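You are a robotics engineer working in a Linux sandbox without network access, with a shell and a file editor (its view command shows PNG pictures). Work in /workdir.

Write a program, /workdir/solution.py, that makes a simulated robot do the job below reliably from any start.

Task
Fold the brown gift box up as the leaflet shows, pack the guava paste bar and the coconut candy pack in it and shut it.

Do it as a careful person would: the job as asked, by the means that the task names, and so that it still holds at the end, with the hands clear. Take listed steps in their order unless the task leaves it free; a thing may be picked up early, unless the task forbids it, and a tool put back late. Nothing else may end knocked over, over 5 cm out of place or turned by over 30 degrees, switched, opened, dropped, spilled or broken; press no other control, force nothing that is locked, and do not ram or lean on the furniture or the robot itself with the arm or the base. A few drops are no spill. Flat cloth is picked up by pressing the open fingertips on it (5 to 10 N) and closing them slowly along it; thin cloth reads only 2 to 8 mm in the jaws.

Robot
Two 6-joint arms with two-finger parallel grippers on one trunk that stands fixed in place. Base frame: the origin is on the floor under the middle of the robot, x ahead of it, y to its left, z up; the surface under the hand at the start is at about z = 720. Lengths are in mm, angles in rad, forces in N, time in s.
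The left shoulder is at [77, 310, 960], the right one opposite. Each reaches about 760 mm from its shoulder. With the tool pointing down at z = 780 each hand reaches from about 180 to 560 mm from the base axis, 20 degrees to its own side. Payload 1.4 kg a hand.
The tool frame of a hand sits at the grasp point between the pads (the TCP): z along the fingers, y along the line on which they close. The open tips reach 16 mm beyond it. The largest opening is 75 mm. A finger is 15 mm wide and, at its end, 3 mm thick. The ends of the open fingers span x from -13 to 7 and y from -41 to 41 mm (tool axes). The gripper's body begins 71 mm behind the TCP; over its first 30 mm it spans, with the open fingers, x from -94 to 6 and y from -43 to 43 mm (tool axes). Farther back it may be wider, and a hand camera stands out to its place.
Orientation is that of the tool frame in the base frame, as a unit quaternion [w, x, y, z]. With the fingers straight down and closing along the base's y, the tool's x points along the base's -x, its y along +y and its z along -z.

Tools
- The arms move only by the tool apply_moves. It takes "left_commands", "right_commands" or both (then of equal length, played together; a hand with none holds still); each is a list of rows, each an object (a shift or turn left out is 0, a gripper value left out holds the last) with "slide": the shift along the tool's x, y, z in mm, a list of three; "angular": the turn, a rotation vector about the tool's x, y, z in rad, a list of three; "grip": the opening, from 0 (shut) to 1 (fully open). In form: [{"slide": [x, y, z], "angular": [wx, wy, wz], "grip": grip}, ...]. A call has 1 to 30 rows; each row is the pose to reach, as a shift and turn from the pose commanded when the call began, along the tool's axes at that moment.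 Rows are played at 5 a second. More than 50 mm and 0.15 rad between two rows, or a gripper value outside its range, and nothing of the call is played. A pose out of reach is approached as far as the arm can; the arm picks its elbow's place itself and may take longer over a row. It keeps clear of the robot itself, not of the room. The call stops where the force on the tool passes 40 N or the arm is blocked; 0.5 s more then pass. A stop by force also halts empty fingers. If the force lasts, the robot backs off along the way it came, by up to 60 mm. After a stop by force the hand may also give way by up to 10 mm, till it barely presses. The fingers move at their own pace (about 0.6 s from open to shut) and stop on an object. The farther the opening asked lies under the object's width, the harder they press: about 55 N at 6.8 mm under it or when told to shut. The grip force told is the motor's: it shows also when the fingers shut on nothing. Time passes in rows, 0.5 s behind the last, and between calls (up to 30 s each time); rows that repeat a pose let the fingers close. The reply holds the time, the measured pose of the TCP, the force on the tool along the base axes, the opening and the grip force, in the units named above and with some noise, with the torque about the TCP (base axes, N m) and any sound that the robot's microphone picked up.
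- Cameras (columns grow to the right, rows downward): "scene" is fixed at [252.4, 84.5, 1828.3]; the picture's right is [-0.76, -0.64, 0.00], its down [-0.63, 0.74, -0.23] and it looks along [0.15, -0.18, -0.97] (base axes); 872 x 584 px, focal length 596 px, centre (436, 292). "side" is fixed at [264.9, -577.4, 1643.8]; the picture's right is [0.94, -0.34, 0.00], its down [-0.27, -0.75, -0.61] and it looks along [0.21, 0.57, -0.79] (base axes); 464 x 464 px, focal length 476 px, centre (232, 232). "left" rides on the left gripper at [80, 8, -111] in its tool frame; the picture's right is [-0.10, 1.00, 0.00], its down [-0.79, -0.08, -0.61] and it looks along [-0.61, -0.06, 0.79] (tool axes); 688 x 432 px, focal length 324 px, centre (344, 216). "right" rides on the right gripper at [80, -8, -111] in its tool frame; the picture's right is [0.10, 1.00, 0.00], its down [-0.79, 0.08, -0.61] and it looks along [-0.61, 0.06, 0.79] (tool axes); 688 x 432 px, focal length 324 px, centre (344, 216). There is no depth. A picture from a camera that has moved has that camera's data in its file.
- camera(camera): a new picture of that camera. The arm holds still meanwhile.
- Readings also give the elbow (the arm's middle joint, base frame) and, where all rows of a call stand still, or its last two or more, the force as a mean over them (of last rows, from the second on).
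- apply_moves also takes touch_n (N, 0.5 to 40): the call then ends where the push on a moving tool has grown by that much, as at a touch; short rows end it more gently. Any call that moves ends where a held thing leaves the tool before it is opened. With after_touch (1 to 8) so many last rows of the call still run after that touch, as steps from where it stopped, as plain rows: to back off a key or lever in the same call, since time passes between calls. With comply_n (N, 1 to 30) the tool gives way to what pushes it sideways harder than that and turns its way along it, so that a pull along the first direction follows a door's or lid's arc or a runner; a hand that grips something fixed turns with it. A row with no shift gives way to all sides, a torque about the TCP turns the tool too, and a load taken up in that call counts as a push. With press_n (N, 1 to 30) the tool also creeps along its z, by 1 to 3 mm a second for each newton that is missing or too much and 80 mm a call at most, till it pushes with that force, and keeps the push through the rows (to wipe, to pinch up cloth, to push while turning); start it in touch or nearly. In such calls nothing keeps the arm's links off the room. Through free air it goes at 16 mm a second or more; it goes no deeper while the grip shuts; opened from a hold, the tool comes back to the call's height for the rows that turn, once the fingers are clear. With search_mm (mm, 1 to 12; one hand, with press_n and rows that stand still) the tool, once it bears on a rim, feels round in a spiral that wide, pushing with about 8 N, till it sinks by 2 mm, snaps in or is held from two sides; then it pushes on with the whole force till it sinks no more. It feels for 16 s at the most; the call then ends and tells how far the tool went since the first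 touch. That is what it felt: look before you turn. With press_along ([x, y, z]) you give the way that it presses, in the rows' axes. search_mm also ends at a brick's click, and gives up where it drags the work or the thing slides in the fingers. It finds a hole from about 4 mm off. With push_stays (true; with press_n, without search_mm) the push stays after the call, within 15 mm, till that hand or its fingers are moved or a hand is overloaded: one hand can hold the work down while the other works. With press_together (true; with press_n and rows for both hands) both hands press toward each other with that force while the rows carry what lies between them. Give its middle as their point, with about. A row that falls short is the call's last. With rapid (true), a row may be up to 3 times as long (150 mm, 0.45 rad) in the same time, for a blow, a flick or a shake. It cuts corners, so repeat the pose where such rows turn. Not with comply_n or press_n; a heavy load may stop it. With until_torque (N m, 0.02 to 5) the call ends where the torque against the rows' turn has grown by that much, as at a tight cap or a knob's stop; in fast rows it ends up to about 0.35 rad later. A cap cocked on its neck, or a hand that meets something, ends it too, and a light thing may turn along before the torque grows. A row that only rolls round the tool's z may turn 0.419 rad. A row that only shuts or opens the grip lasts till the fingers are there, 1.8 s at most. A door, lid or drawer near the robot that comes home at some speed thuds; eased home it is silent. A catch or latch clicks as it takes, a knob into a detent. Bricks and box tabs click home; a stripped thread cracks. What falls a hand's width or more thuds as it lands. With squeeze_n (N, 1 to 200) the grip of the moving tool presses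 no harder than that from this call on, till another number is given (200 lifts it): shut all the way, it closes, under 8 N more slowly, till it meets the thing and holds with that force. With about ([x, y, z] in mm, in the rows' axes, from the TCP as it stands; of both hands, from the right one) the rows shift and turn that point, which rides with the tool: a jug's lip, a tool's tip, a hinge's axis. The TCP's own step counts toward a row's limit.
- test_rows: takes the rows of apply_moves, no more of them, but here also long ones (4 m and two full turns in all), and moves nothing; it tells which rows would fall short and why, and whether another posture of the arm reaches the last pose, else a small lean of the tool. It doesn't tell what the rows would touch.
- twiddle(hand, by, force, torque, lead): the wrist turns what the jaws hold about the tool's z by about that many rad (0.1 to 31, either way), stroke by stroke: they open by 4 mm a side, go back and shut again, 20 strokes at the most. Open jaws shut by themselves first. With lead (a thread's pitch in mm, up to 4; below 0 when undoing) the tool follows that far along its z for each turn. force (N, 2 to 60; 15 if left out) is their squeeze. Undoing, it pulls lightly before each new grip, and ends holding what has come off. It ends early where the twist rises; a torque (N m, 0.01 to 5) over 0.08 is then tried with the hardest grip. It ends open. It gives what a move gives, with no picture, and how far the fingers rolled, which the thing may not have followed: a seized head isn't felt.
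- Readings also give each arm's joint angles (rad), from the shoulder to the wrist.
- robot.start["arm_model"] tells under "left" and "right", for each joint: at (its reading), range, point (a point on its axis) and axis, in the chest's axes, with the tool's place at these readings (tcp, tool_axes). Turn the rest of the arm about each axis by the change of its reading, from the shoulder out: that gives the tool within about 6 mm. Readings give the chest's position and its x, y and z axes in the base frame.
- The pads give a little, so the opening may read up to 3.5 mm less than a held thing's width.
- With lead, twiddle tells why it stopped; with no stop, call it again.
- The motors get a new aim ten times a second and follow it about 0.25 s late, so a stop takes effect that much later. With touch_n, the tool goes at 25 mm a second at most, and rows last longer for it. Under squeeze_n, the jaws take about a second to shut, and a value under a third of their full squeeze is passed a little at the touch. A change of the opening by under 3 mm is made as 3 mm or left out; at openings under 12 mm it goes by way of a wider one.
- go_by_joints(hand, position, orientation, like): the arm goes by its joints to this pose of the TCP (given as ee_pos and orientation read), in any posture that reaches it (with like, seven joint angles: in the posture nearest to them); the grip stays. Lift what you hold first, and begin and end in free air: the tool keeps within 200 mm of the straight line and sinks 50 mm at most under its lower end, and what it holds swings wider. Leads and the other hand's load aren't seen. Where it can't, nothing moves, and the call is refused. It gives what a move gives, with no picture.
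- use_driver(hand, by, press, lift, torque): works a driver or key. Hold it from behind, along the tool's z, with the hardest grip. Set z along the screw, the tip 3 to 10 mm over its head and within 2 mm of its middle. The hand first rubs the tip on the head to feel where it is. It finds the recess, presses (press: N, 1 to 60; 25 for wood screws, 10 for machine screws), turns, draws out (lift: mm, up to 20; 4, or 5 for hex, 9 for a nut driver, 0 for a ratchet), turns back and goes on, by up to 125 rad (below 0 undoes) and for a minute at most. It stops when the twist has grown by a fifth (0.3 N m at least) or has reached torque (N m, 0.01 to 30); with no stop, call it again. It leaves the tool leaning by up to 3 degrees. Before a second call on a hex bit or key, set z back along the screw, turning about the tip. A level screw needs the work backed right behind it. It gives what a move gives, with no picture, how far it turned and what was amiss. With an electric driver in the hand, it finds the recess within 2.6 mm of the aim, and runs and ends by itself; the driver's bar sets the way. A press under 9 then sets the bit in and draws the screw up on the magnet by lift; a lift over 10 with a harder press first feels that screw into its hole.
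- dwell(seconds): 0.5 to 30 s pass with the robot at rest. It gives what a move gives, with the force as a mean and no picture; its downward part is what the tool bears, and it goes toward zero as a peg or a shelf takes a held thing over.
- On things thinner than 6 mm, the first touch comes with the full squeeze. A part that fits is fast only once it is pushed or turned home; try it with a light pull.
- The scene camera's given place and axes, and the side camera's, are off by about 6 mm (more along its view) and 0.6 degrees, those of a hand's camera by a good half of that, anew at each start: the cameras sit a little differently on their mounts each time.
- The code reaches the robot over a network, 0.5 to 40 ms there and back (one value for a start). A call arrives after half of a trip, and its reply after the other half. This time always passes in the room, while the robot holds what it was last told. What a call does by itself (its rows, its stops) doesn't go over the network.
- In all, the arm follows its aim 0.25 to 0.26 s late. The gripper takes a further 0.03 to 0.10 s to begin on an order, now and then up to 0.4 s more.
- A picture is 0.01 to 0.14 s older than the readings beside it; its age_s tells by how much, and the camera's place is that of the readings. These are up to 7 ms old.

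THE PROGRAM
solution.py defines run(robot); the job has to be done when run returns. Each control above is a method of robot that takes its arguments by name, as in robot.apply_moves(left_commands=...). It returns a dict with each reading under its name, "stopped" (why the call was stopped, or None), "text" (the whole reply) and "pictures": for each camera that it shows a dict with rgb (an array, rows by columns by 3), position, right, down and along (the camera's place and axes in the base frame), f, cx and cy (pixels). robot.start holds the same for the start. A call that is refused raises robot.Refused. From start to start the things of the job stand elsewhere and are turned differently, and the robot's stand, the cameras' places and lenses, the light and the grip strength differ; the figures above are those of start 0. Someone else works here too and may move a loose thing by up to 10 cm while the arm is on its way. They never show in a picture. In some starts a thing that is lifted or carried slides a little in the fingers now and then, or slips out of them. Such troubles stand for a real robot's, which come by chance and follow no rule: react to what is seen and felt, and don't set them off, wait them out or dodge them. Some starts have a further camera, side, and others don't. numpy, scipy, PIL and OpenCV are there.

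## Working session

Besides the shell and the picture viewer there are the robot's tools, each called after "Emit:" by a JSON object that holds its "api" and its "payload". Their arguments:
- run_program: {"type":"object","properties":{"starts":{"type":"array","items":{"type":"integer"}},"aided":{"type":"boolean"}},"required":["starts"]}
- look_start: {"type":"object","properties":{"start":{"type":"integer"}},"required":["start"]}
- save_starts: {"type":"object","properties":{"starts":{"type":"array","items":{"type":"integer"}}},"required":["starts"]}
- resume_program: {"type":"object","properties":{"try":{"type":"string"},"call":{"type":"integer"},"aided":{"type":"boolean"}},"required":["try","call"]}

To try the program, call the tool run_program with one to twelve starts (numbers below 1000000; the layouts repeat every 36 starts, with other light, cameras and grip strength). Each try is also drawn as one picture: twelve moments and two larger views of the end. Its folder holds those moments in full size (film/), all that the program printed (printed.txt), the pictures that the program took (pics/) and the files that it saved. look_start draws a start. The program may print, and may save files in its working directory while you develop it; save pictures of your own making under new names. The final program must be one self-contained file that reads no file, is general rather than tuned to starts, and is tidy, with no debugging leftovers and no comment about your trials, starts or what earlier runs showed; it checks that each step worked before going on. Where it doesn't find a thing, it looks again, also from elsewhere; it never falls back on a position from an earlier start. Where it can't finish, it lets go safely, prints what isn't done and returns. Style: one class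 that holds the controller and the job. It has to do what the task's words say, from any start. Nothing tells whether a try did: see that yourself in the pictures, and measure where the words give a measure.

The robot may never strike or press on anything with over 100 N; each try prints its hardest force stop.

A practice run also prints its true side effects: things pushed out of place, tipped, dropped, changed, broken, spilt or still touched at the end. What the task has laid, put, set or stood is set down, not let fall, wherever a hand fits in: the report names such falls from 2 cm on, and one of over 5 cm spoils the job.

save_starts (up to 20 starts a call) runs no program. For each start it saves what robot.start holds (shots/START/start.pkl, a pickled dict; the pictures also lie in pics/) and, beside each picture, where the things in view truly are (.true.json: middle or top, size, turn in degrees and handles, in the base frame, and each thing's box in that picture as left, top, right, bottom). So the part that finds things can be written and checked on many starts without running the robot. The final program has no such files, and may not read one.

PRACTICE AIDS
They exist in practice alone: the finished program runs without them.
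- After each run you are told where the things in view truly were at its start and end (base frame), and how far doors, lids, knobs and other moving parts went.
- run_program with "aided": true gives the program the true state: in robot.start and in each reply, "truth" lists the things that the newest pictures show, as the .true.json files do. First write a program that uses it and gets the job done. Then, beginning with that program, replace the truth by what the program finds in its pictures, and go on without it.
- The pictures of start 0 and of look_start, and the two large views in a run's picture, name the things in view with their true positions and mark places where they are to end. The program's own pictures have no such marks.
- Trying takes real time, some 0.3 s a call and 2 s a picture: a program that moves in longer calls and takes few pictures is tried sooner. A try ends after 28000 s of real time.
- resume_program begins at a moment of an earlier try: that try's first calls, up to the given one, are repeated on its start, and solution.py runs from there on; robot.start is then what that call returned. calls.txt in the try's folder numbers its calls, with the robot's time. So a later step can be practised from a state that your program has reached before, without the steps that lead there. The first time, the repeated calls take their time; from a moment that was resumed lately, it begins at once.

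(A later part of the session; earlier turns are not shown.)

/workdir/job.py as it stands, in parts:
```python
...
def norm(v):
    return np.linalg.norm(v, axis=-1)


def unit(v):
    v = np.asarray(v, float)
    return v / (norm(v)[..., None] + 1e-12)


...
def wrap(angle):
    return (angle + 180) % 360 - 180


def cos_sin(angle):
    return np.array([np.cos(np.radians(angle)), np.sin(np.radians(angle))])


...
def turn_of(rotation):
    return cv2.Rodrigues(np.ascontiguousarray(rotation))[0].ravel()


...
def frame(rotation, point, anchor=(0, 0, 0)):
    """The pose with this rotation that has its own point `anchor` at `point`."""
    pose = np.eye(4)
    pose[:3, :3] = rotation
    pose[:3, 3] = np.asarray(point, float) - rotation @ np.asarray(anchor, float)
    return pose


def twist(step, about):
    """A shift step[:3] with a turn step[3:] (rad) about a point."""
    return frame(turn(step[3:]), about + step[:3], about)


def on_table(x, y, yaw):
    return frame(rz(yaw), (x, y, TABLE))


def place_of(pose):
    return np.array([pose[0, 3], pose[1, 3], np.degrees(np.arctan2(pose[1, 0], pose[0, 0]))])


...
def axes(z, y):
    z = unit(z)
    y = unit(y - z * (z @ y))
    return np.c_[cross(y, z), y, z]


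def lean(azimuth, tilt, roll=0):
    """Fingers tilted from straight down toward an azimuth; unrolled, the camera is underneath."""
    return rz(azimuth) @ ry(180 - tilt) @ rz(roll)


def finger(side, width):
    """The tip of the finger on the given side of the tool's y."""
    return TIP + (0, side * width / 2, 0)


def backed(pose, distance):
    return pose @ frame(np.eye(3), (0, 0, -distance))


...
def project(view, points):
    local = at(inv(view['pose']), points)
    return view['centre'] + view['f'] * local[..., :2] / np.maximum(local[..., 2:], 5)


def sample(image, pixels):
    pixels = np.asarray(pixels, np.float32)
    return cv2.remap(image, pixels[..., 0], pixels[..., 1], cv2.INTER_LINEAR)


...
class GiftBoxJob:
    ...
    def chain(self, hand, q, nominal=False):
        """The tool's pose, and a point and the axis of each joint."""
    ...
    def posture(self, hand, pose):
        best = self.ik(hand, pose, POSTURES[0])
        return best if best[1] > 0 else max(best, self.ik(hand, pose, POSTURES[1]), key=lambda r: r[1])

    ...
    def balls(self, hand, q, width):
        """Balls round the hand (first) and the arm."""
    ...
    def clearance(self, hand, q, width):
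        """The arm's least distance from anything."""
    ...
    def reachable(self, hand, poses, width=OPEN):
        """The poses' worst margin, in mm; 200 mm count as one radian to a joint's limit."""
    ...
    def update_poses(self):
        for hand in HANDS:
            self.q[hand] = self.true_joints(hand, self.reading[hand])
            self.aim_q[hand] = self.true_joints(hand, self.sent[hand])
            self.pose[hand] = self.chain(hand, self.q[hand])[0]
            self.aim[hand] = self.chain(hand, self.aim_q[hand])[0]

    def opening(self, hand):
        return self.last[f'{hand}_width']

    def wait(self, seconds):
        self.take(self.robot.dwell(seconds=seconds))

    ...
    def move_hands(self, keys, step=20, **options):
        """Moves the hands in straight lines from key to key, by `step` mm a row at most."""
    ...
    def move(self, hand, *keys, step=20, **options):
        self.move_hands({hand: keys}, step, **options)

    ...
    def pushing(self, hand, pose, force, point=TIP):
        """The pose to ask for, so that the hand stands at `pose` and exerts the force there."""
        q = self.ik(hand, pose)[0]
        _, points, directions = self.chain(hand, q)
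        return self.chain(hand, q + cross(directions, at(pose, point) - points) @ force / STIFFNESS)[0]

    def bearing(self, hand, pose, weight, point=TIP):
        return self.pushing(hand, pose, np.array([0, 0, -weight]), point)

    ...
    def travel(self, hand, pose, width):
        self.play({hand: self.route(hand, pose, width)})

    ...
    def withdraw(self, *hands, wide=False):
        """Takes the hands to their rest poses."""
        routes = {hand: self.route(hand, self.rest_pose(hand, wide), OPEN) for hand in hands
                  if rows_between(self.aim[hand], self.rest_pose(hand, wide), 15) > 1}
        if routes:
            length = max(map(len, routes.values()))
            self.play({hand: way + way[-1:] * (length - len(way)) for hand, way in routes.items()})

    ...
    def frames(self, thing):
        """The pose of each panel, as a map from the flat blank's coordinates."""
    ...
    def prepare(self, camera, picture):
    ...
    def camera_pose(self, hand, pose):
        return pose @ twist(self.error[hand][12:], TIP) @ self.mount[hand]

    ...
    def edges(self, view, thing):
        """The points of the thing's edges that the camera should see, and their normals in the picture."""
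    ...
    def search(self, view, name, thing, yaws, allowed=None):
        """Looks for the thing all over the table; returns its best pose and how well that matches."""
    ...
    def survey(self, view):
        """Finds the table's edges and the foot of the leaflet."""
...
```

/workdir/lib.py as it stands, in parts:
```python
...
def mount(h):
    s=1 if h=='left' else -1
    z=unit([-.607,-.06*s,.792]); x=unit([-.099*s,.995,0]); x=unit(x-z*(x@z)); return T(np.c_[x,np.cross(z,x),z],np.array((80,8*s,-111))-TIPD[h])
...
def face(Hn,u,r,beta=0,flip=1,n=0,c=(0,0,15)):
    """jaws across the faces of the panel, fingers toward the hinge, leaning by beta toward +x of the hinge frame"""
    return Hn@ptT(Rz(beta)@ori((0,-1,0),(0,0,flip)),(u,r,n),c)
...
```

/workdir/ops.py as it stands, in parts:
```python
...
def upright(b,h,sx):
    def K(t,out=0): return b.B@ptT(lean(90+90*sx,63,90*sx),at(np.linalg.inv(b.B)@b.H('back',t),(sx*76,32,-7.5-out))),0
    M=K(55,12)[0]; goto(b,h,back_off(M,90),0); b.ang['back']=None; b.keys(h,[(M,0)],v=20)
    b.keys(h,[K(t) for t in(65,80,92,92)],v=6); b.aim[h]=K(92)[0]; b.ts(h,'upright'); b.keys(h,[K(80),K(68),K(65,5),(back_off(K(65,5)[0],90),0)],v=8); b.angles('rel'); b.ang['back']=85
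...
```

```bash
cd /workdir; cat > src/d_sight.py <<'E'

    # ---- Calibration: the flat blank is the target that ties the cameras and both arms together.

    def find_fingertips(self, hand, views):
        """Corrects the hand camera's mount by where it sees the open fingers."""
        points, tangents = [], []
        for side in (1, -1):
            corners = FINGER_OUTLINE * (1, side, 1) + (0, side * self.opening(hand) / 2, 0)
            for a, b, count in zip(corners, corners[1:], (14, 6, 8, 8)):
                points += list(a + np.linspace(0.15, 0.85, count)[:, None] * (b - a))
                tangents += [unit(b - a)] * count
        view = {**views[0], 'pose': self.mount[hand]}
        gx, gy = (np.mean([v['slopes'][axis] for v in views], 0) for axis in (0, 1))

        def score(shifts):
            shifted = np.array(points) + np.atleast_2d(shifts)[:, None]
            pixels = project(view, shifted)
            along = unit(project(view, shifted + tangents) - pixels)
            slope = sample(gx, pixels) * along[..., 1:] - sample(gy, pixels) * along[..., :1]
            return np.sqrt(norm(slope) + 1e-3).mean(-1)

        across = np.arange(-9, 9.1, 0.6)
        shifts = np.stack(np.meshgrid(across, across, np.arange(-9, 9.1, 1.5)), -1).reshape(-1, 3)
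        shifts = shifts @ self.mount[hand][:3, :3].T
        rough = shifts[score(shifts).argmax()]
        simplex = rough + 0.6 * np.eye(4, 3)
        self.mount[hand][:3, 3] -= minimize(lambda shift: -score(shift)[0], rough, method='Nelder-Mead',
                                            options=dict(initial_simplex=simplex, xatol=0.02)).x

    def sighting(self, view):
        """The camera's pose relative to the flat blank, with its weight; None if too little is seen."""
        box, camera = self.box, view['camera']
        yaws = place_of(box['pose'])[2] + np.arange(-9, 10, 3)
        near = norm(MAP - box['pose'][:2, 3]) < 380
        guess = box['pose'] @ inv(self.search(view, 'box', box, yaws, near)[0]) @ view['pose']
        if camera in HANDS:
            trials = [self.fit([{**view, 'pose': pose}], 'box', box, {}, (30, 20, 12, 8, 5, 3, 3), slack=[(25, 6)])
                      for pose in (view['pose'], guess)]
            noise = np.repeat((1.0, 0.005), 3)
        else:
            trials = [self.fit([view], 'box', box, {}, (5, 3, 3), slack=[(10, 0.8)])]
            noise = np.repeat((0.3, 0.0002), 3)
        pose, weight, count = max((trial[1][0] for trial in trials), key=lambda found: found[2])
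        if count < max(50, 0.6 * self.edges({**view, 'pose': pose}, box)['free'].sum()):
            return None
        spread = np.linalg.inv(weight + 1e-6 * np.eye(6)) + np.diag(noise ** 2)
        joints = self.q[camera] - self.error[camera][:6] if camera in HANDS else None
        return dict(camera=camera, joints=joints, given=view['given'], seen=inv(box['pose']) @ pose,
                    weight=np.linalg.cholesky(np.linalg.inv(spread)).T)

    def adjust(self):
        """Fits the errors of the arms and the cameras to all sightings."""
        sigma = np.r_[ERROR_SPREAD, ERROR_SPREAD, 7, 7, 7, np.radians([0.6] * 3)]

        def misses(x):
            errors = x[:len(sigma)] * sigma
            self.error = dict(left=errors[:18], right=errors[18:36], scene=errors[36:])
            parts = [x[:len(sigma)]]
            for (place, sightings), shift in zip(self.sightings, x[len(sigma):].reshape(-1, 3)):
                blank = on_table(*place + shift)
                for sighting in sightings:
                    camera, seen = sighting['camera'], blank @ sighting['seen']
                    pose = sighting['given']
                    if camera in HANDS:
                        pose = self.chain(camera, sighting['joints'] + self.error[camera][:6])[0]
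                    pose = self.camera_pose(camera, pose)
                    miss = sighting['weight'] @ np.r_[at(pose, FOCUS) - at(seen, FOCUS),
                                                      turn_of(pose[:3, :3] @ seen[:3, :3].T)]
                    parts.append(miss / (1 + miss @ miss / 30) ** 0.25)
            return np.concatenate(parts)

        x = least_squares(misses, np.zeros(len(sigma) + 3 * len(self.sightings)), method='lm', ftol=1e-4).x
        misses(x)
        self.box['pose'] = on_table(*self.sightings[-1][0] + x[-3:])
        self.calibrated = {hand: self.error[hand].copy() for hand in HANDS}
        self.update_poses()

    def viewpoint(self, hand, azimuth, tilt, roll, height):
        """A pose with this lean from which the hand's camera sees the blank, or None."""
        s = SIGN[hand]
        rotation = lean(s * azimuth, tilt, s * roll)
        camera = frame(rotation, (0, 0, height), TIP) @ self.mount[hand]
        ahead = camera[:2, 3] + camera[:2, 2] * min(camera[2, 3] / max(-camera[2, 2], 0.01), 330)
        ideal = at(self.box['pose'], (0, 30, 0))[:2] - ahead
        for share in np.arange(0, 0.9, 0.1):
            pose = frame(rotation, (*ideal + share * ((400, -s * 150) - ideal), TABLE + height), TIP)
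            q, margin = self.posture(hand, pose)
            if margin > 0.08 and self.clearance(hand, q, OPEN) > 25:
                return pose
        return None

    def calibrate(self, leans):
        """Looks at the flat blank from several poses of each hand."""
        self.observe()
        place, sightings = place_of(self.box['pose']), []
        for hand in HANDS:
            views = []
            for entry in leans:
                pose = self.viewpoint(hand, *entry)
                if pose is not None:
                    self.travel(hand, pose, OPEN)
                    self.wait(0.5)
                    views.append(self.view(hand))
                    sightings.append(self.sighting(views[-1]))
            if views and not self.sightings:
                self.find_fingertips(hand, views)
            self.withdraw(hand, wide=True)
        before = self.box['pose']
        scene = self.observe()[0]
        moved = np.abs(place_of(inv(before) @ self.box['pose'])).max() > 2.5
        sightings = [sighting for sighting in sightings + [self.sighting(scene)] if sighting]
        cameras = [sighting['camera'] for sighting in sightings]
        if moved or 'scene' not in cameras or min(map(cameras.count, HANDS)) < 3:
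            raise Setback('the blank moved or was not seen well')
        self.sightings.append((place, sightings))
        self.adjust()

    # ---- Keeping track of the things.

    def observe(self, *hands, unsure=None):
        """Updates the box from new pictures, and each given arm's model for the place where it stands.

        unsure: for the creases that may have changed much, the lowest and highest angle to try.
        """
        for hand in hands:
            if hand != self.holder():
                self.error[hand] = self.calibrated[hand].copy()
        self.update_poses()
        views = [self.view(camera) for camera in ('scene', *hands)]
        self.fit_box(views, unsure or {})
        self.scene = views[0]
        if self.grasp:
            self.grasp['crease'] = inv(self.pose[self.holder()]) @ self.hinge('front', 0)
        return views

    def fit_box(self, views, unsure):
        box, scene = self.box, views[0]
        if not self.grasp:
            yaws = place_of(box['pose'])[2] + np.arange(-40, 41, 5)
            poses = box['pose'], self.search(scene, 'box', box, yaws, norm(MAP - box['pose'][:2, 3]) < 420)[0]
            trials = [self.fit([scene], 'box', {**box, 'pose': pose}, {}, (6, 4, 3), (8, 5)) for pose in poses]
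            box = max(trials, key=lambda trial: trial[1][0][2])[0]
        spread = {name: 4 for name, angle in box['angles'].items() if angle}
        slack = [(1e-3, 1e-3)] + [(2.5, 0.7)] * (len(views) - 1)
        box, cameras = self.fit(views, 'box', box, spread, (10, 6, 4, 3, 3), (4, 2), slack)
        self.box.update(box)
        for view, (pose, _, _) in zip(views[1:], cameras[1:]):
            if view['camera'] != self.holder():
                self.correct_arm(view['camera'], pose @ inv(view['pose']))

    def correct_arm(self, hand, change):
        base = self.arm[hand]['points'][0]
        pose = change @ twist(self.error[hand][6:12], base)
        self.error[hand][6:12] = np.r_[at(pose, base) - base, turn_of(pose[:3, :3])]
        self.update_poses()

    def look_again(self, hand):
        """A last look before a hand touches the box; a box that has been moved calls for a new approach."""
        before = self.box['pose']
        self.observe(hand)
        if np.abs(place_of(inv(before) @ self.box['pose'])).max() > 10:
            raise Setback('the box has been moved')

    def spot_pack(self, name, view, near=None):
        """Looks for a pack in a picture; returns it and how well it matches."""
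        foot, low, high = self.table['leaflet']
        x, y = MAP[..., 0], MAP[..., 1]
        allowed = (x > self.table['front']) & (x < foot + 150 * ((y < low - 30) | (y > high + 30)))
        if near is not None:
            allowed &= norm(MAP - near) < 200
        pack = dict(shape=SHAPES[name], pose=on_table(*(near if near is not None else (450, 0)), 0), angles={})
        pack['pose'], score = self.search(view, name, pack, range(0, 180, 10), allowed)
        ranges = (12, 8, 5, 3) if view['camera'] in HANDS else (4, 3, 3)
        return self.fit([view], name, pack, {}, ranges, (8, 6))[0], score

    def find_pack(self, name):
        """Searches with the fixed cameras, then with the hands' from several places."""
        best = self.spot_pack(name, self.scene)
        hands = HANDS[::1 if name == next(iter(PACKS)) else -1]
        looks = [(hand, y) for y in (330, 130, 500) for hand in hands if hand != self.holder()]
        for camera, y in looks + [('side', 0)] * ('side' in self.robot.start['pictures']):
            if best[1] > 0.62:
                break
            if camera in HANDS:
                self.travel(camera, frame(lean(180, 12), (370, -SIGN[camera] * y, 930), TIP), OPEN)
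            best = max(best, self.spot_pack(name, self.view(camera)), key=lambda found: found[1])
            if camera in HANDS:
                self.withdraw(camera, wide=True)
        if best[1] < 0.42:
            raise Setback(f'the {name} is not to be seen')
        self.things[name] = best[0]

    def explore(self):
        """Finds the blank, the table, the leaflet and the packs, and calibrates the arms roughly."""
        scene = self.prepare('scene', self.robot.start['pictures']['scene'])
        for again in (False, True):
            if again:
                self.withdraw(*HANDS, wide=True)
                scene = self.view('scene')
            self.box['pose'], score = self.search(scene, 'box', self.box, range(0, 360, 6))
            self.survey(scene)
        if score < 0.45:
            raise Setback('the blank is not to be seen')
        self.calibrate(ROUGH_LEANS)
        self.survey(self.scene)
E
cat > src/e_blank.py <<'E'

    # ---- Places on the box.

    def hinge(self, name, angle=None, box=None, **others):
        """The frame on a crease: x along it, y out along the panel, z off the panel's inner face."""
        box = box or self.box
        angles = {**box['angles'], **others, **({} if angle is None else {name: angle})}
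        _, point, (x, y), _ = BOX['panels'][name]
        panel = self.frames({**box, 'angles': angles})[BOX['names'].index(name)]
        return panel @ frame(np.array([(y, x, 0), (-x, y, 0), (0, 0, 1)], float), (*point, 0))

    def on_box(self, rotation, point, anchor=TIP):
        return self.box['pose'] @ frame(rotation, point, anchor)

    def angle(self, name):
        return self.box['angles'][name]

    def expect(self, **angles):
        self.box['angles'].update(angles)

    def flat_place(self):
        """Where the blank lies for its first folds: with the lid toward the leading hand."""
        s = SIGN[self.lead]
        return np.array([min(max(386, self.table['front'] + 60), self.table['leaflet'][0] - 236), 8 * s, 270 - 90 * s])

    def work_place(self):
        """Where the box stands for all else: with the front wall toward the robot."""
        return np.array([min(max(425, self.table['front'] + 75), self.table['leaflet'][0] - 175), 0, 270])

    def offset_from(self, place):
        change = place - place_of(self.box['pose'])
        return np.r_[change[:2], wrap(change[2])]

    def lies_at(self, place, distance, angle):
        change = self.offset_from(place)
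        return norm(change[:2]) < distance and abs(change[2]) < angle

    # ---- The flat blank.

    def stroke_path(self):
        """Poses that take the blank toward its place, clear of the trunk, the leaflet and the table's edge."""
        start, change = place_of(self.box['pose']), self.offset_from(self.flat_place())
        shares = np.linspace(0, 1, 9)
        places = start + shares[:, None] * change * min(1, 55 / (abs(change[2]) + 1e-6))
        spans = np.array([BOX['points'] @ rz(yaw)[0] for yaw in places[:, 2]])
        low = np.maximum(self.table['front'] + 55, 150 - spans.min(1))
        high = self.table['leaflet'][0] - 12 - spans.max(1)
        excess = np.minimum(np.maximum(places[:, 0], low), high) - places[:, 0]
        places[:, 0] += excess - excess[0] * (1 - shares)
        return [on_table(*place) for place in places]

    def stroke_holds(self, path):
        """For each hand, a spot on the blank to press on and a lean that suit the whole stroke."""
        options = {hand: [] for hand in HANDS}
        for spot in STROKE_SPOTS:
            track = np.array([at(pose, (*spot, 3)) for pose in path[::4]])
            if track[:, 0].min() < self.table['front'] + 22:
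                continue
            for hand, s in SIGN.items():
                for azimuth, tilt, roll in ((80, 22, 90), (80, 22, 0), (40, 35, 0)):
                    rotation = lean(s * azimuth, tilt, s * roll)
                    margin = self.reachable(hand, [frame(rotation, point, TIP) for point in track[::2]], 0)
                    if margin > 10:
                        options[hand].append((spot, rotation, track, min(margin, 40)))

        def merit(pair):
            left, right = pair
            return min(left[3], right[3]) + min((left[2] - right[2])[:, 1].min(), 220)

        for pair in sorted(itertools.product(*options.values()), key=merit, reverse=True)[:12]:
            gaps = []
            for k in range(3):
                a, b = (self.balls(hand, self.posture(hand, frame(rotation, track[k], TIP))[0], 0)
                        for hand, (_, rotation, track, _) in zip(HANDS, pair))
                gaps.append(ball_gap(a, b))
            if min(gaps) > 30:
                return {hand: option[:2] for hand, option in zip(HANDS, pair)}
        raise Setback('the blank is out of reach')

    def stroke(self):
        """Slides and turns the blank under one fingertip of each hand."""
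        path = self.stroke_path()
        holds = self.stroke_holds(path)

        def keys(*stages):
            result = {hand: [] for hand in HANDS}
            for hand, (spot, rotation) in holds.items():
                track = np.array([at(pose, (*spot, 3)) for pose in path])
                heading = unit(np.gradient(track, axis=0))
                for k, height, weight, drag, rows in stages:
                    pose = frame(rotation, track[k] + (0, 0, height), TIP)
                    result[hand].append((self.pushing(hand, pose, drag * heading[k] - (0, 0, weight)), 0, rows))
            return result

        for hand, ((pose, *_),) in keys((0, 45, 0, 0, 1)).items():
            self.travel(hand, pose, 0)
        self.look_again()
        self.move_hands(keys((0, 12, 0, 0, 1), (0, 0, 0, 0, 3), (0, 0, 10, 0, 3)))
        self.move_hands(keys(*[(k, 0, 10, 4.5, 1) for k in range(9)], (8, 0, 10, 4.5, 2)), step=15)
        self.move_hands(keys((8, 0, 0, 0, 3), (8, 70, 0, 0, 1)))
        self.box['pose'] = path[-1]
        self.withdraw(*HANDS)
        self.observe()

    def pinch_up(self, name):
        """Pinches a flat panel between its edge and its crease, and tips it up."""
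        hand, s = self.lead, SIGN[self.lead]
        along, flip, top, span = {'front': (-40 * s, s, 50, 62.5), 'tuck': (0, -s, 42, 58.0)}[name]
        wide = min(OPEN, span + 14)
        inset = wide - span - 6

        def key(height, tilt, width, inset, weight=0, share=0.0, rows=1, squeeze=0):
            rotation = rx(tilt) @ ry(-3 * flip) @ axes((0, 0, -1), (0, flip, 0))
            pose = self.hinge(name, 0) @ frame(rotation, (along, -inset, height), finger(-flip, width))
            return self.bearing(hand, pose, weight, finger(flip, (2 * share - 1) * width)), width - squeeze, rows

        self.travel(hand, key(70, -2.5, wide, inset)[0], wide)
        self.move(hand, key(22, -2.5, wide, inset, rows=5))
        self.look_again(hand)
        self.move(hand, key(10, -2.5, wide, inset), key(1, -2.5, wide, inset, rows=4),
                  key(1, -2.5, wide, inset, 16, 0.25, rows=5), step=5)
        widths = list(np.arange(wide - 3, span - 5.6, -3))
        self.move(hand, *[key(1, -2.5, width, min(inset, width - span + 2.5), 16, 0.25)
                          for width in widths + widths[-1:]])
        self.move(hand, *[key(1 + 3 * cos_sin(tilt)[1], tilt, span - 4.5, -3, 21, rows=2, squeeze=1)
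                          for tilt in np.linspace(0, top, top // 6 + 1)])
        self.wait(3)
        self.move(hand, (self.aim[hand], OPEN, 3))
        self.move(hand, key(2, top, OPEN, 3), key(6, top - 6, OPEN, 9), key(8, 8, OPEN, 9), key(80, 8, OPEN, 5))
        self.expect(**{name: 0.45 * top})
        self.withdraw(hand)
        self.observe(*HANDS, unsure={name: (0, 45)})

    def raise_back(self):
        """One hand pins the floor; the other ploughs under the lid and bends the back wall far over."""
        hand, helper, s = self.lead, OTHER[self.lead], SIGN[self.lead]

        def pin(height, weight=0, rows=1):
            pose = self.on_box(lean(90, 48, -90 * s), (0, -10 - 1.11 * height, 3 + height))
            return self.bearing(helper, pose, weight), 0, rows

        def key(point, tilt=63, force=(0, 0), rows=1):
            crease = self.hinge('back', 0)
            pose = crease @ frame(rx(-tilt) @ axes((0, 0, -1), (0, -s, 0)), (0, *point), TIP)
            return self.pushing(hand, pose, crease[:3, :3] @ (0, *force)), 0, rows

        def arc(angle, force=0, rows=1):
            return key(54 * cos_sin(angle) + 3 * cos_sin(angle - 90), 63 - 0.3 * max(angle - 70, 0),
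                       -force * cos_sin(angle - 78), rows)

        self.travel(helper, pin(50)[0], 0)
        self.travel(hand, key((260, 60), 55)[0], 0)
        self.look_again(*HANDS)
        self.move(helper, pin(12), pin(0, rows=3), pin(0, 26, rows=6))
        self.move(hand, key((250, 20)), key((235, 5)), key((195, 5)))
        self.move(hand, *map(key, ((150, 30), (120, 80), (92, 112), (54, 78), (30, 46))), step=12)
        self.move(hand, *map(arc, (70, 80, 90, 100, 110, 120, 130)), step=8)
        self.move(hand, *[arc(angle, force, 3) for angle, force in
                          ((135, 5), (137, 8), (139, 11), (141, 14), (143, 16), (146, 18), (148, 20))])
        self.wait(4)
        self.move(hand, arc(145, rows=5), *map(arc, (135, 125, 110, 95, 80, 70)), key((80, 45)),
                  key((150, 60), 55), step=12)
        self.move(helper, pin(0, rows=5), pin(80))
        self.expect(back=82, lid=-1)
        self.withdraw(*HANDS)
        self.observe(*HANDS, unsure={'back': (0, 100), 'lid': (-20, 20)})

    # ---- Holding the box by its front wall.

    def holder(self):
        return self.grasp and self.grasp['hand']

    def wall_pose(self, angle, pitch=None, height=0):
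        """The holding hand's pose for an angle of the front wall."""
        grasp = self.grasp
        rotation = self.hinge('front', pitch or angle, grasp['box'])[:3, :3] @ grasp['rotation']
        return frame(rotation, at(self.hinge('front', angle, grasp['box']), grasp['point']) + (0, 0, height), TIP)

    def wall_key(self, angle, weight=0, height=0, rows=1, width=0):
        hand = self.holder()
        pose = self.bearing(hand, self.wall_pose(angle, height=height), weight)
        return self.chain(hand, self.ik(hand, pose)[0] + self.grasp['give'])[0], width, rows

    def work_wall(self, *keys, step=8):
        """Moves the holding hand; the box follows it."""
        hand = self.holder()
        self.move(hand, *keys, step=step)
        if not 0.8 < self.opening(hand) < 5:
            raise Setback('the front wall is not in the fingers')
        crease = self.pose[hand] @ self.grasp['crease']
        yaw = place_of(crease)[2] + 180
        self.box['pose'] = on_table(*crease[:2, 3] + 51.5 * cos_sin(yaw + 90), yaw)

    def grip_wall(self, hand):
        """Grips the front wall's rim and stands the wall upright."""
        s, angle = SIGN[hand], self.angle('front')
        sideways = abs(self.offset_from(self.work_place())[2]) > 55
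        along, flip, beta = (-20 * s, -s, 5 * s) if sideways else (-50 * s, s, 26 * s)
        pitch = angle if sideways else max(angle, min(angle + 20, 60))
        width = 24 + 0.8 * (pitch - angle)
        grasp = dict(hand=hand, sideways=sideways, box=self.box, give=0, point=(along, 46 if angle > 80 else 42, 0),
                     rotation=rz(beta) @ axes((0, -1, 0), (0, 0, -flip)))

        def pose(angle, pitch):
            self.grasp, result = grasp, None
            result, self.grasp = self.wall_pose(angle, pitch), None
            return result

        self.travel(hand, backed(pose(angle, pitch), 55), width)
        self.look_again(hand)
        angle = self.angle('front')
        self.track(hand, (backed(pose(angle, pitch), 25), width), (pose(angle, pitch), width), step=12)
        self.grasp = dict(grasp, box=copy.deepcopy(self.box))
        self.grasp['crease'] = inv(self.wall_pose(angle)) @ self.hinge('front', 0)
        self.move(hand, (self.wall_pose((angle + pitch) / 2, pitch), width / 2, 2), (self.wall_pose(pitch), 0, 6),
                  squeeze_n=200)
        self.work_wall(*[self.wall_key(a, 6) for a in np.linspace(pitch, 90, 2 + int(abs(90 - pitch) / 10))], step=20)
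        self.expect(front=89)

    def carry_box(self, place):
        """Drags the box by its front wall."""
        hand, box = self.holder(), self.grasp['box']
        start = place_of(box['pose'])
        change = np.r_[place[:2] - start[:2], wrap(place[2] - start[2])]
        keys = []
        for share in np.linspace(0, 1, 7)[1:]:
            box['pose'] = on_table(*start + share * change)
            keys.append(self.wall_key(85, 2))
        self.work_wall(*keys, self.wall_key(85, height=1.5, rows=3), step=10)
        for _ in range(2):
            self.grasp['give'] += self.ik(hand, self.wall_pose(85, height=1.5))[0] - self.q[hand]
            self.work_wall(self.wall_key(85, height=1.5, rows=4))

    def release_box(self):
        hand = self.holder()
        if hand:
            locked = any(self.angle(f'{side} inner') > 70 for side in HANDS)
            angle, width = (89, 26) if locked else (55, 36)
            self.move(hand, self.wall_key(89 if locked else 85, 2, rows=3))
            self.grasp['give'] *= locked
            self.move(hand, self.wall_key(angle, 1), self.wall_key(angle, rows=4, width=width),
                      (backed(self.wall_pose(angle), 60), width), step=15)
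            self.grasp = None
            self.expect(front=89 if locked else 46)
            self.withdraw(hand)
            self.observe(hand, unsure={} if locked else {'front': (20, 90)})

    def hold_box(self, hand):
        """Has this hand hold the box down at the work place."""
        if self.holder() == hand:
            return
        self.release_box()
        goal = self.work_place()
        if abs(self.offset_from(goal)[2]) > 55:
            self.grip_wall(hand)
            self.carry_box(np.r_[min(goal[0] + 15, self.flat_place()[0] + 60), 0, 270 + 32 * SIGN[hand]])
            self.release_box()
        self.grip_wall(hand)
        if not self.lies_at(goal, 14, 4):
            self.carry_box(goal)
        self.work_wall(self.wall_key(90, 20, rows=5))
        self.observe(OTHER[hand])
E
```

```text
(no output)
```

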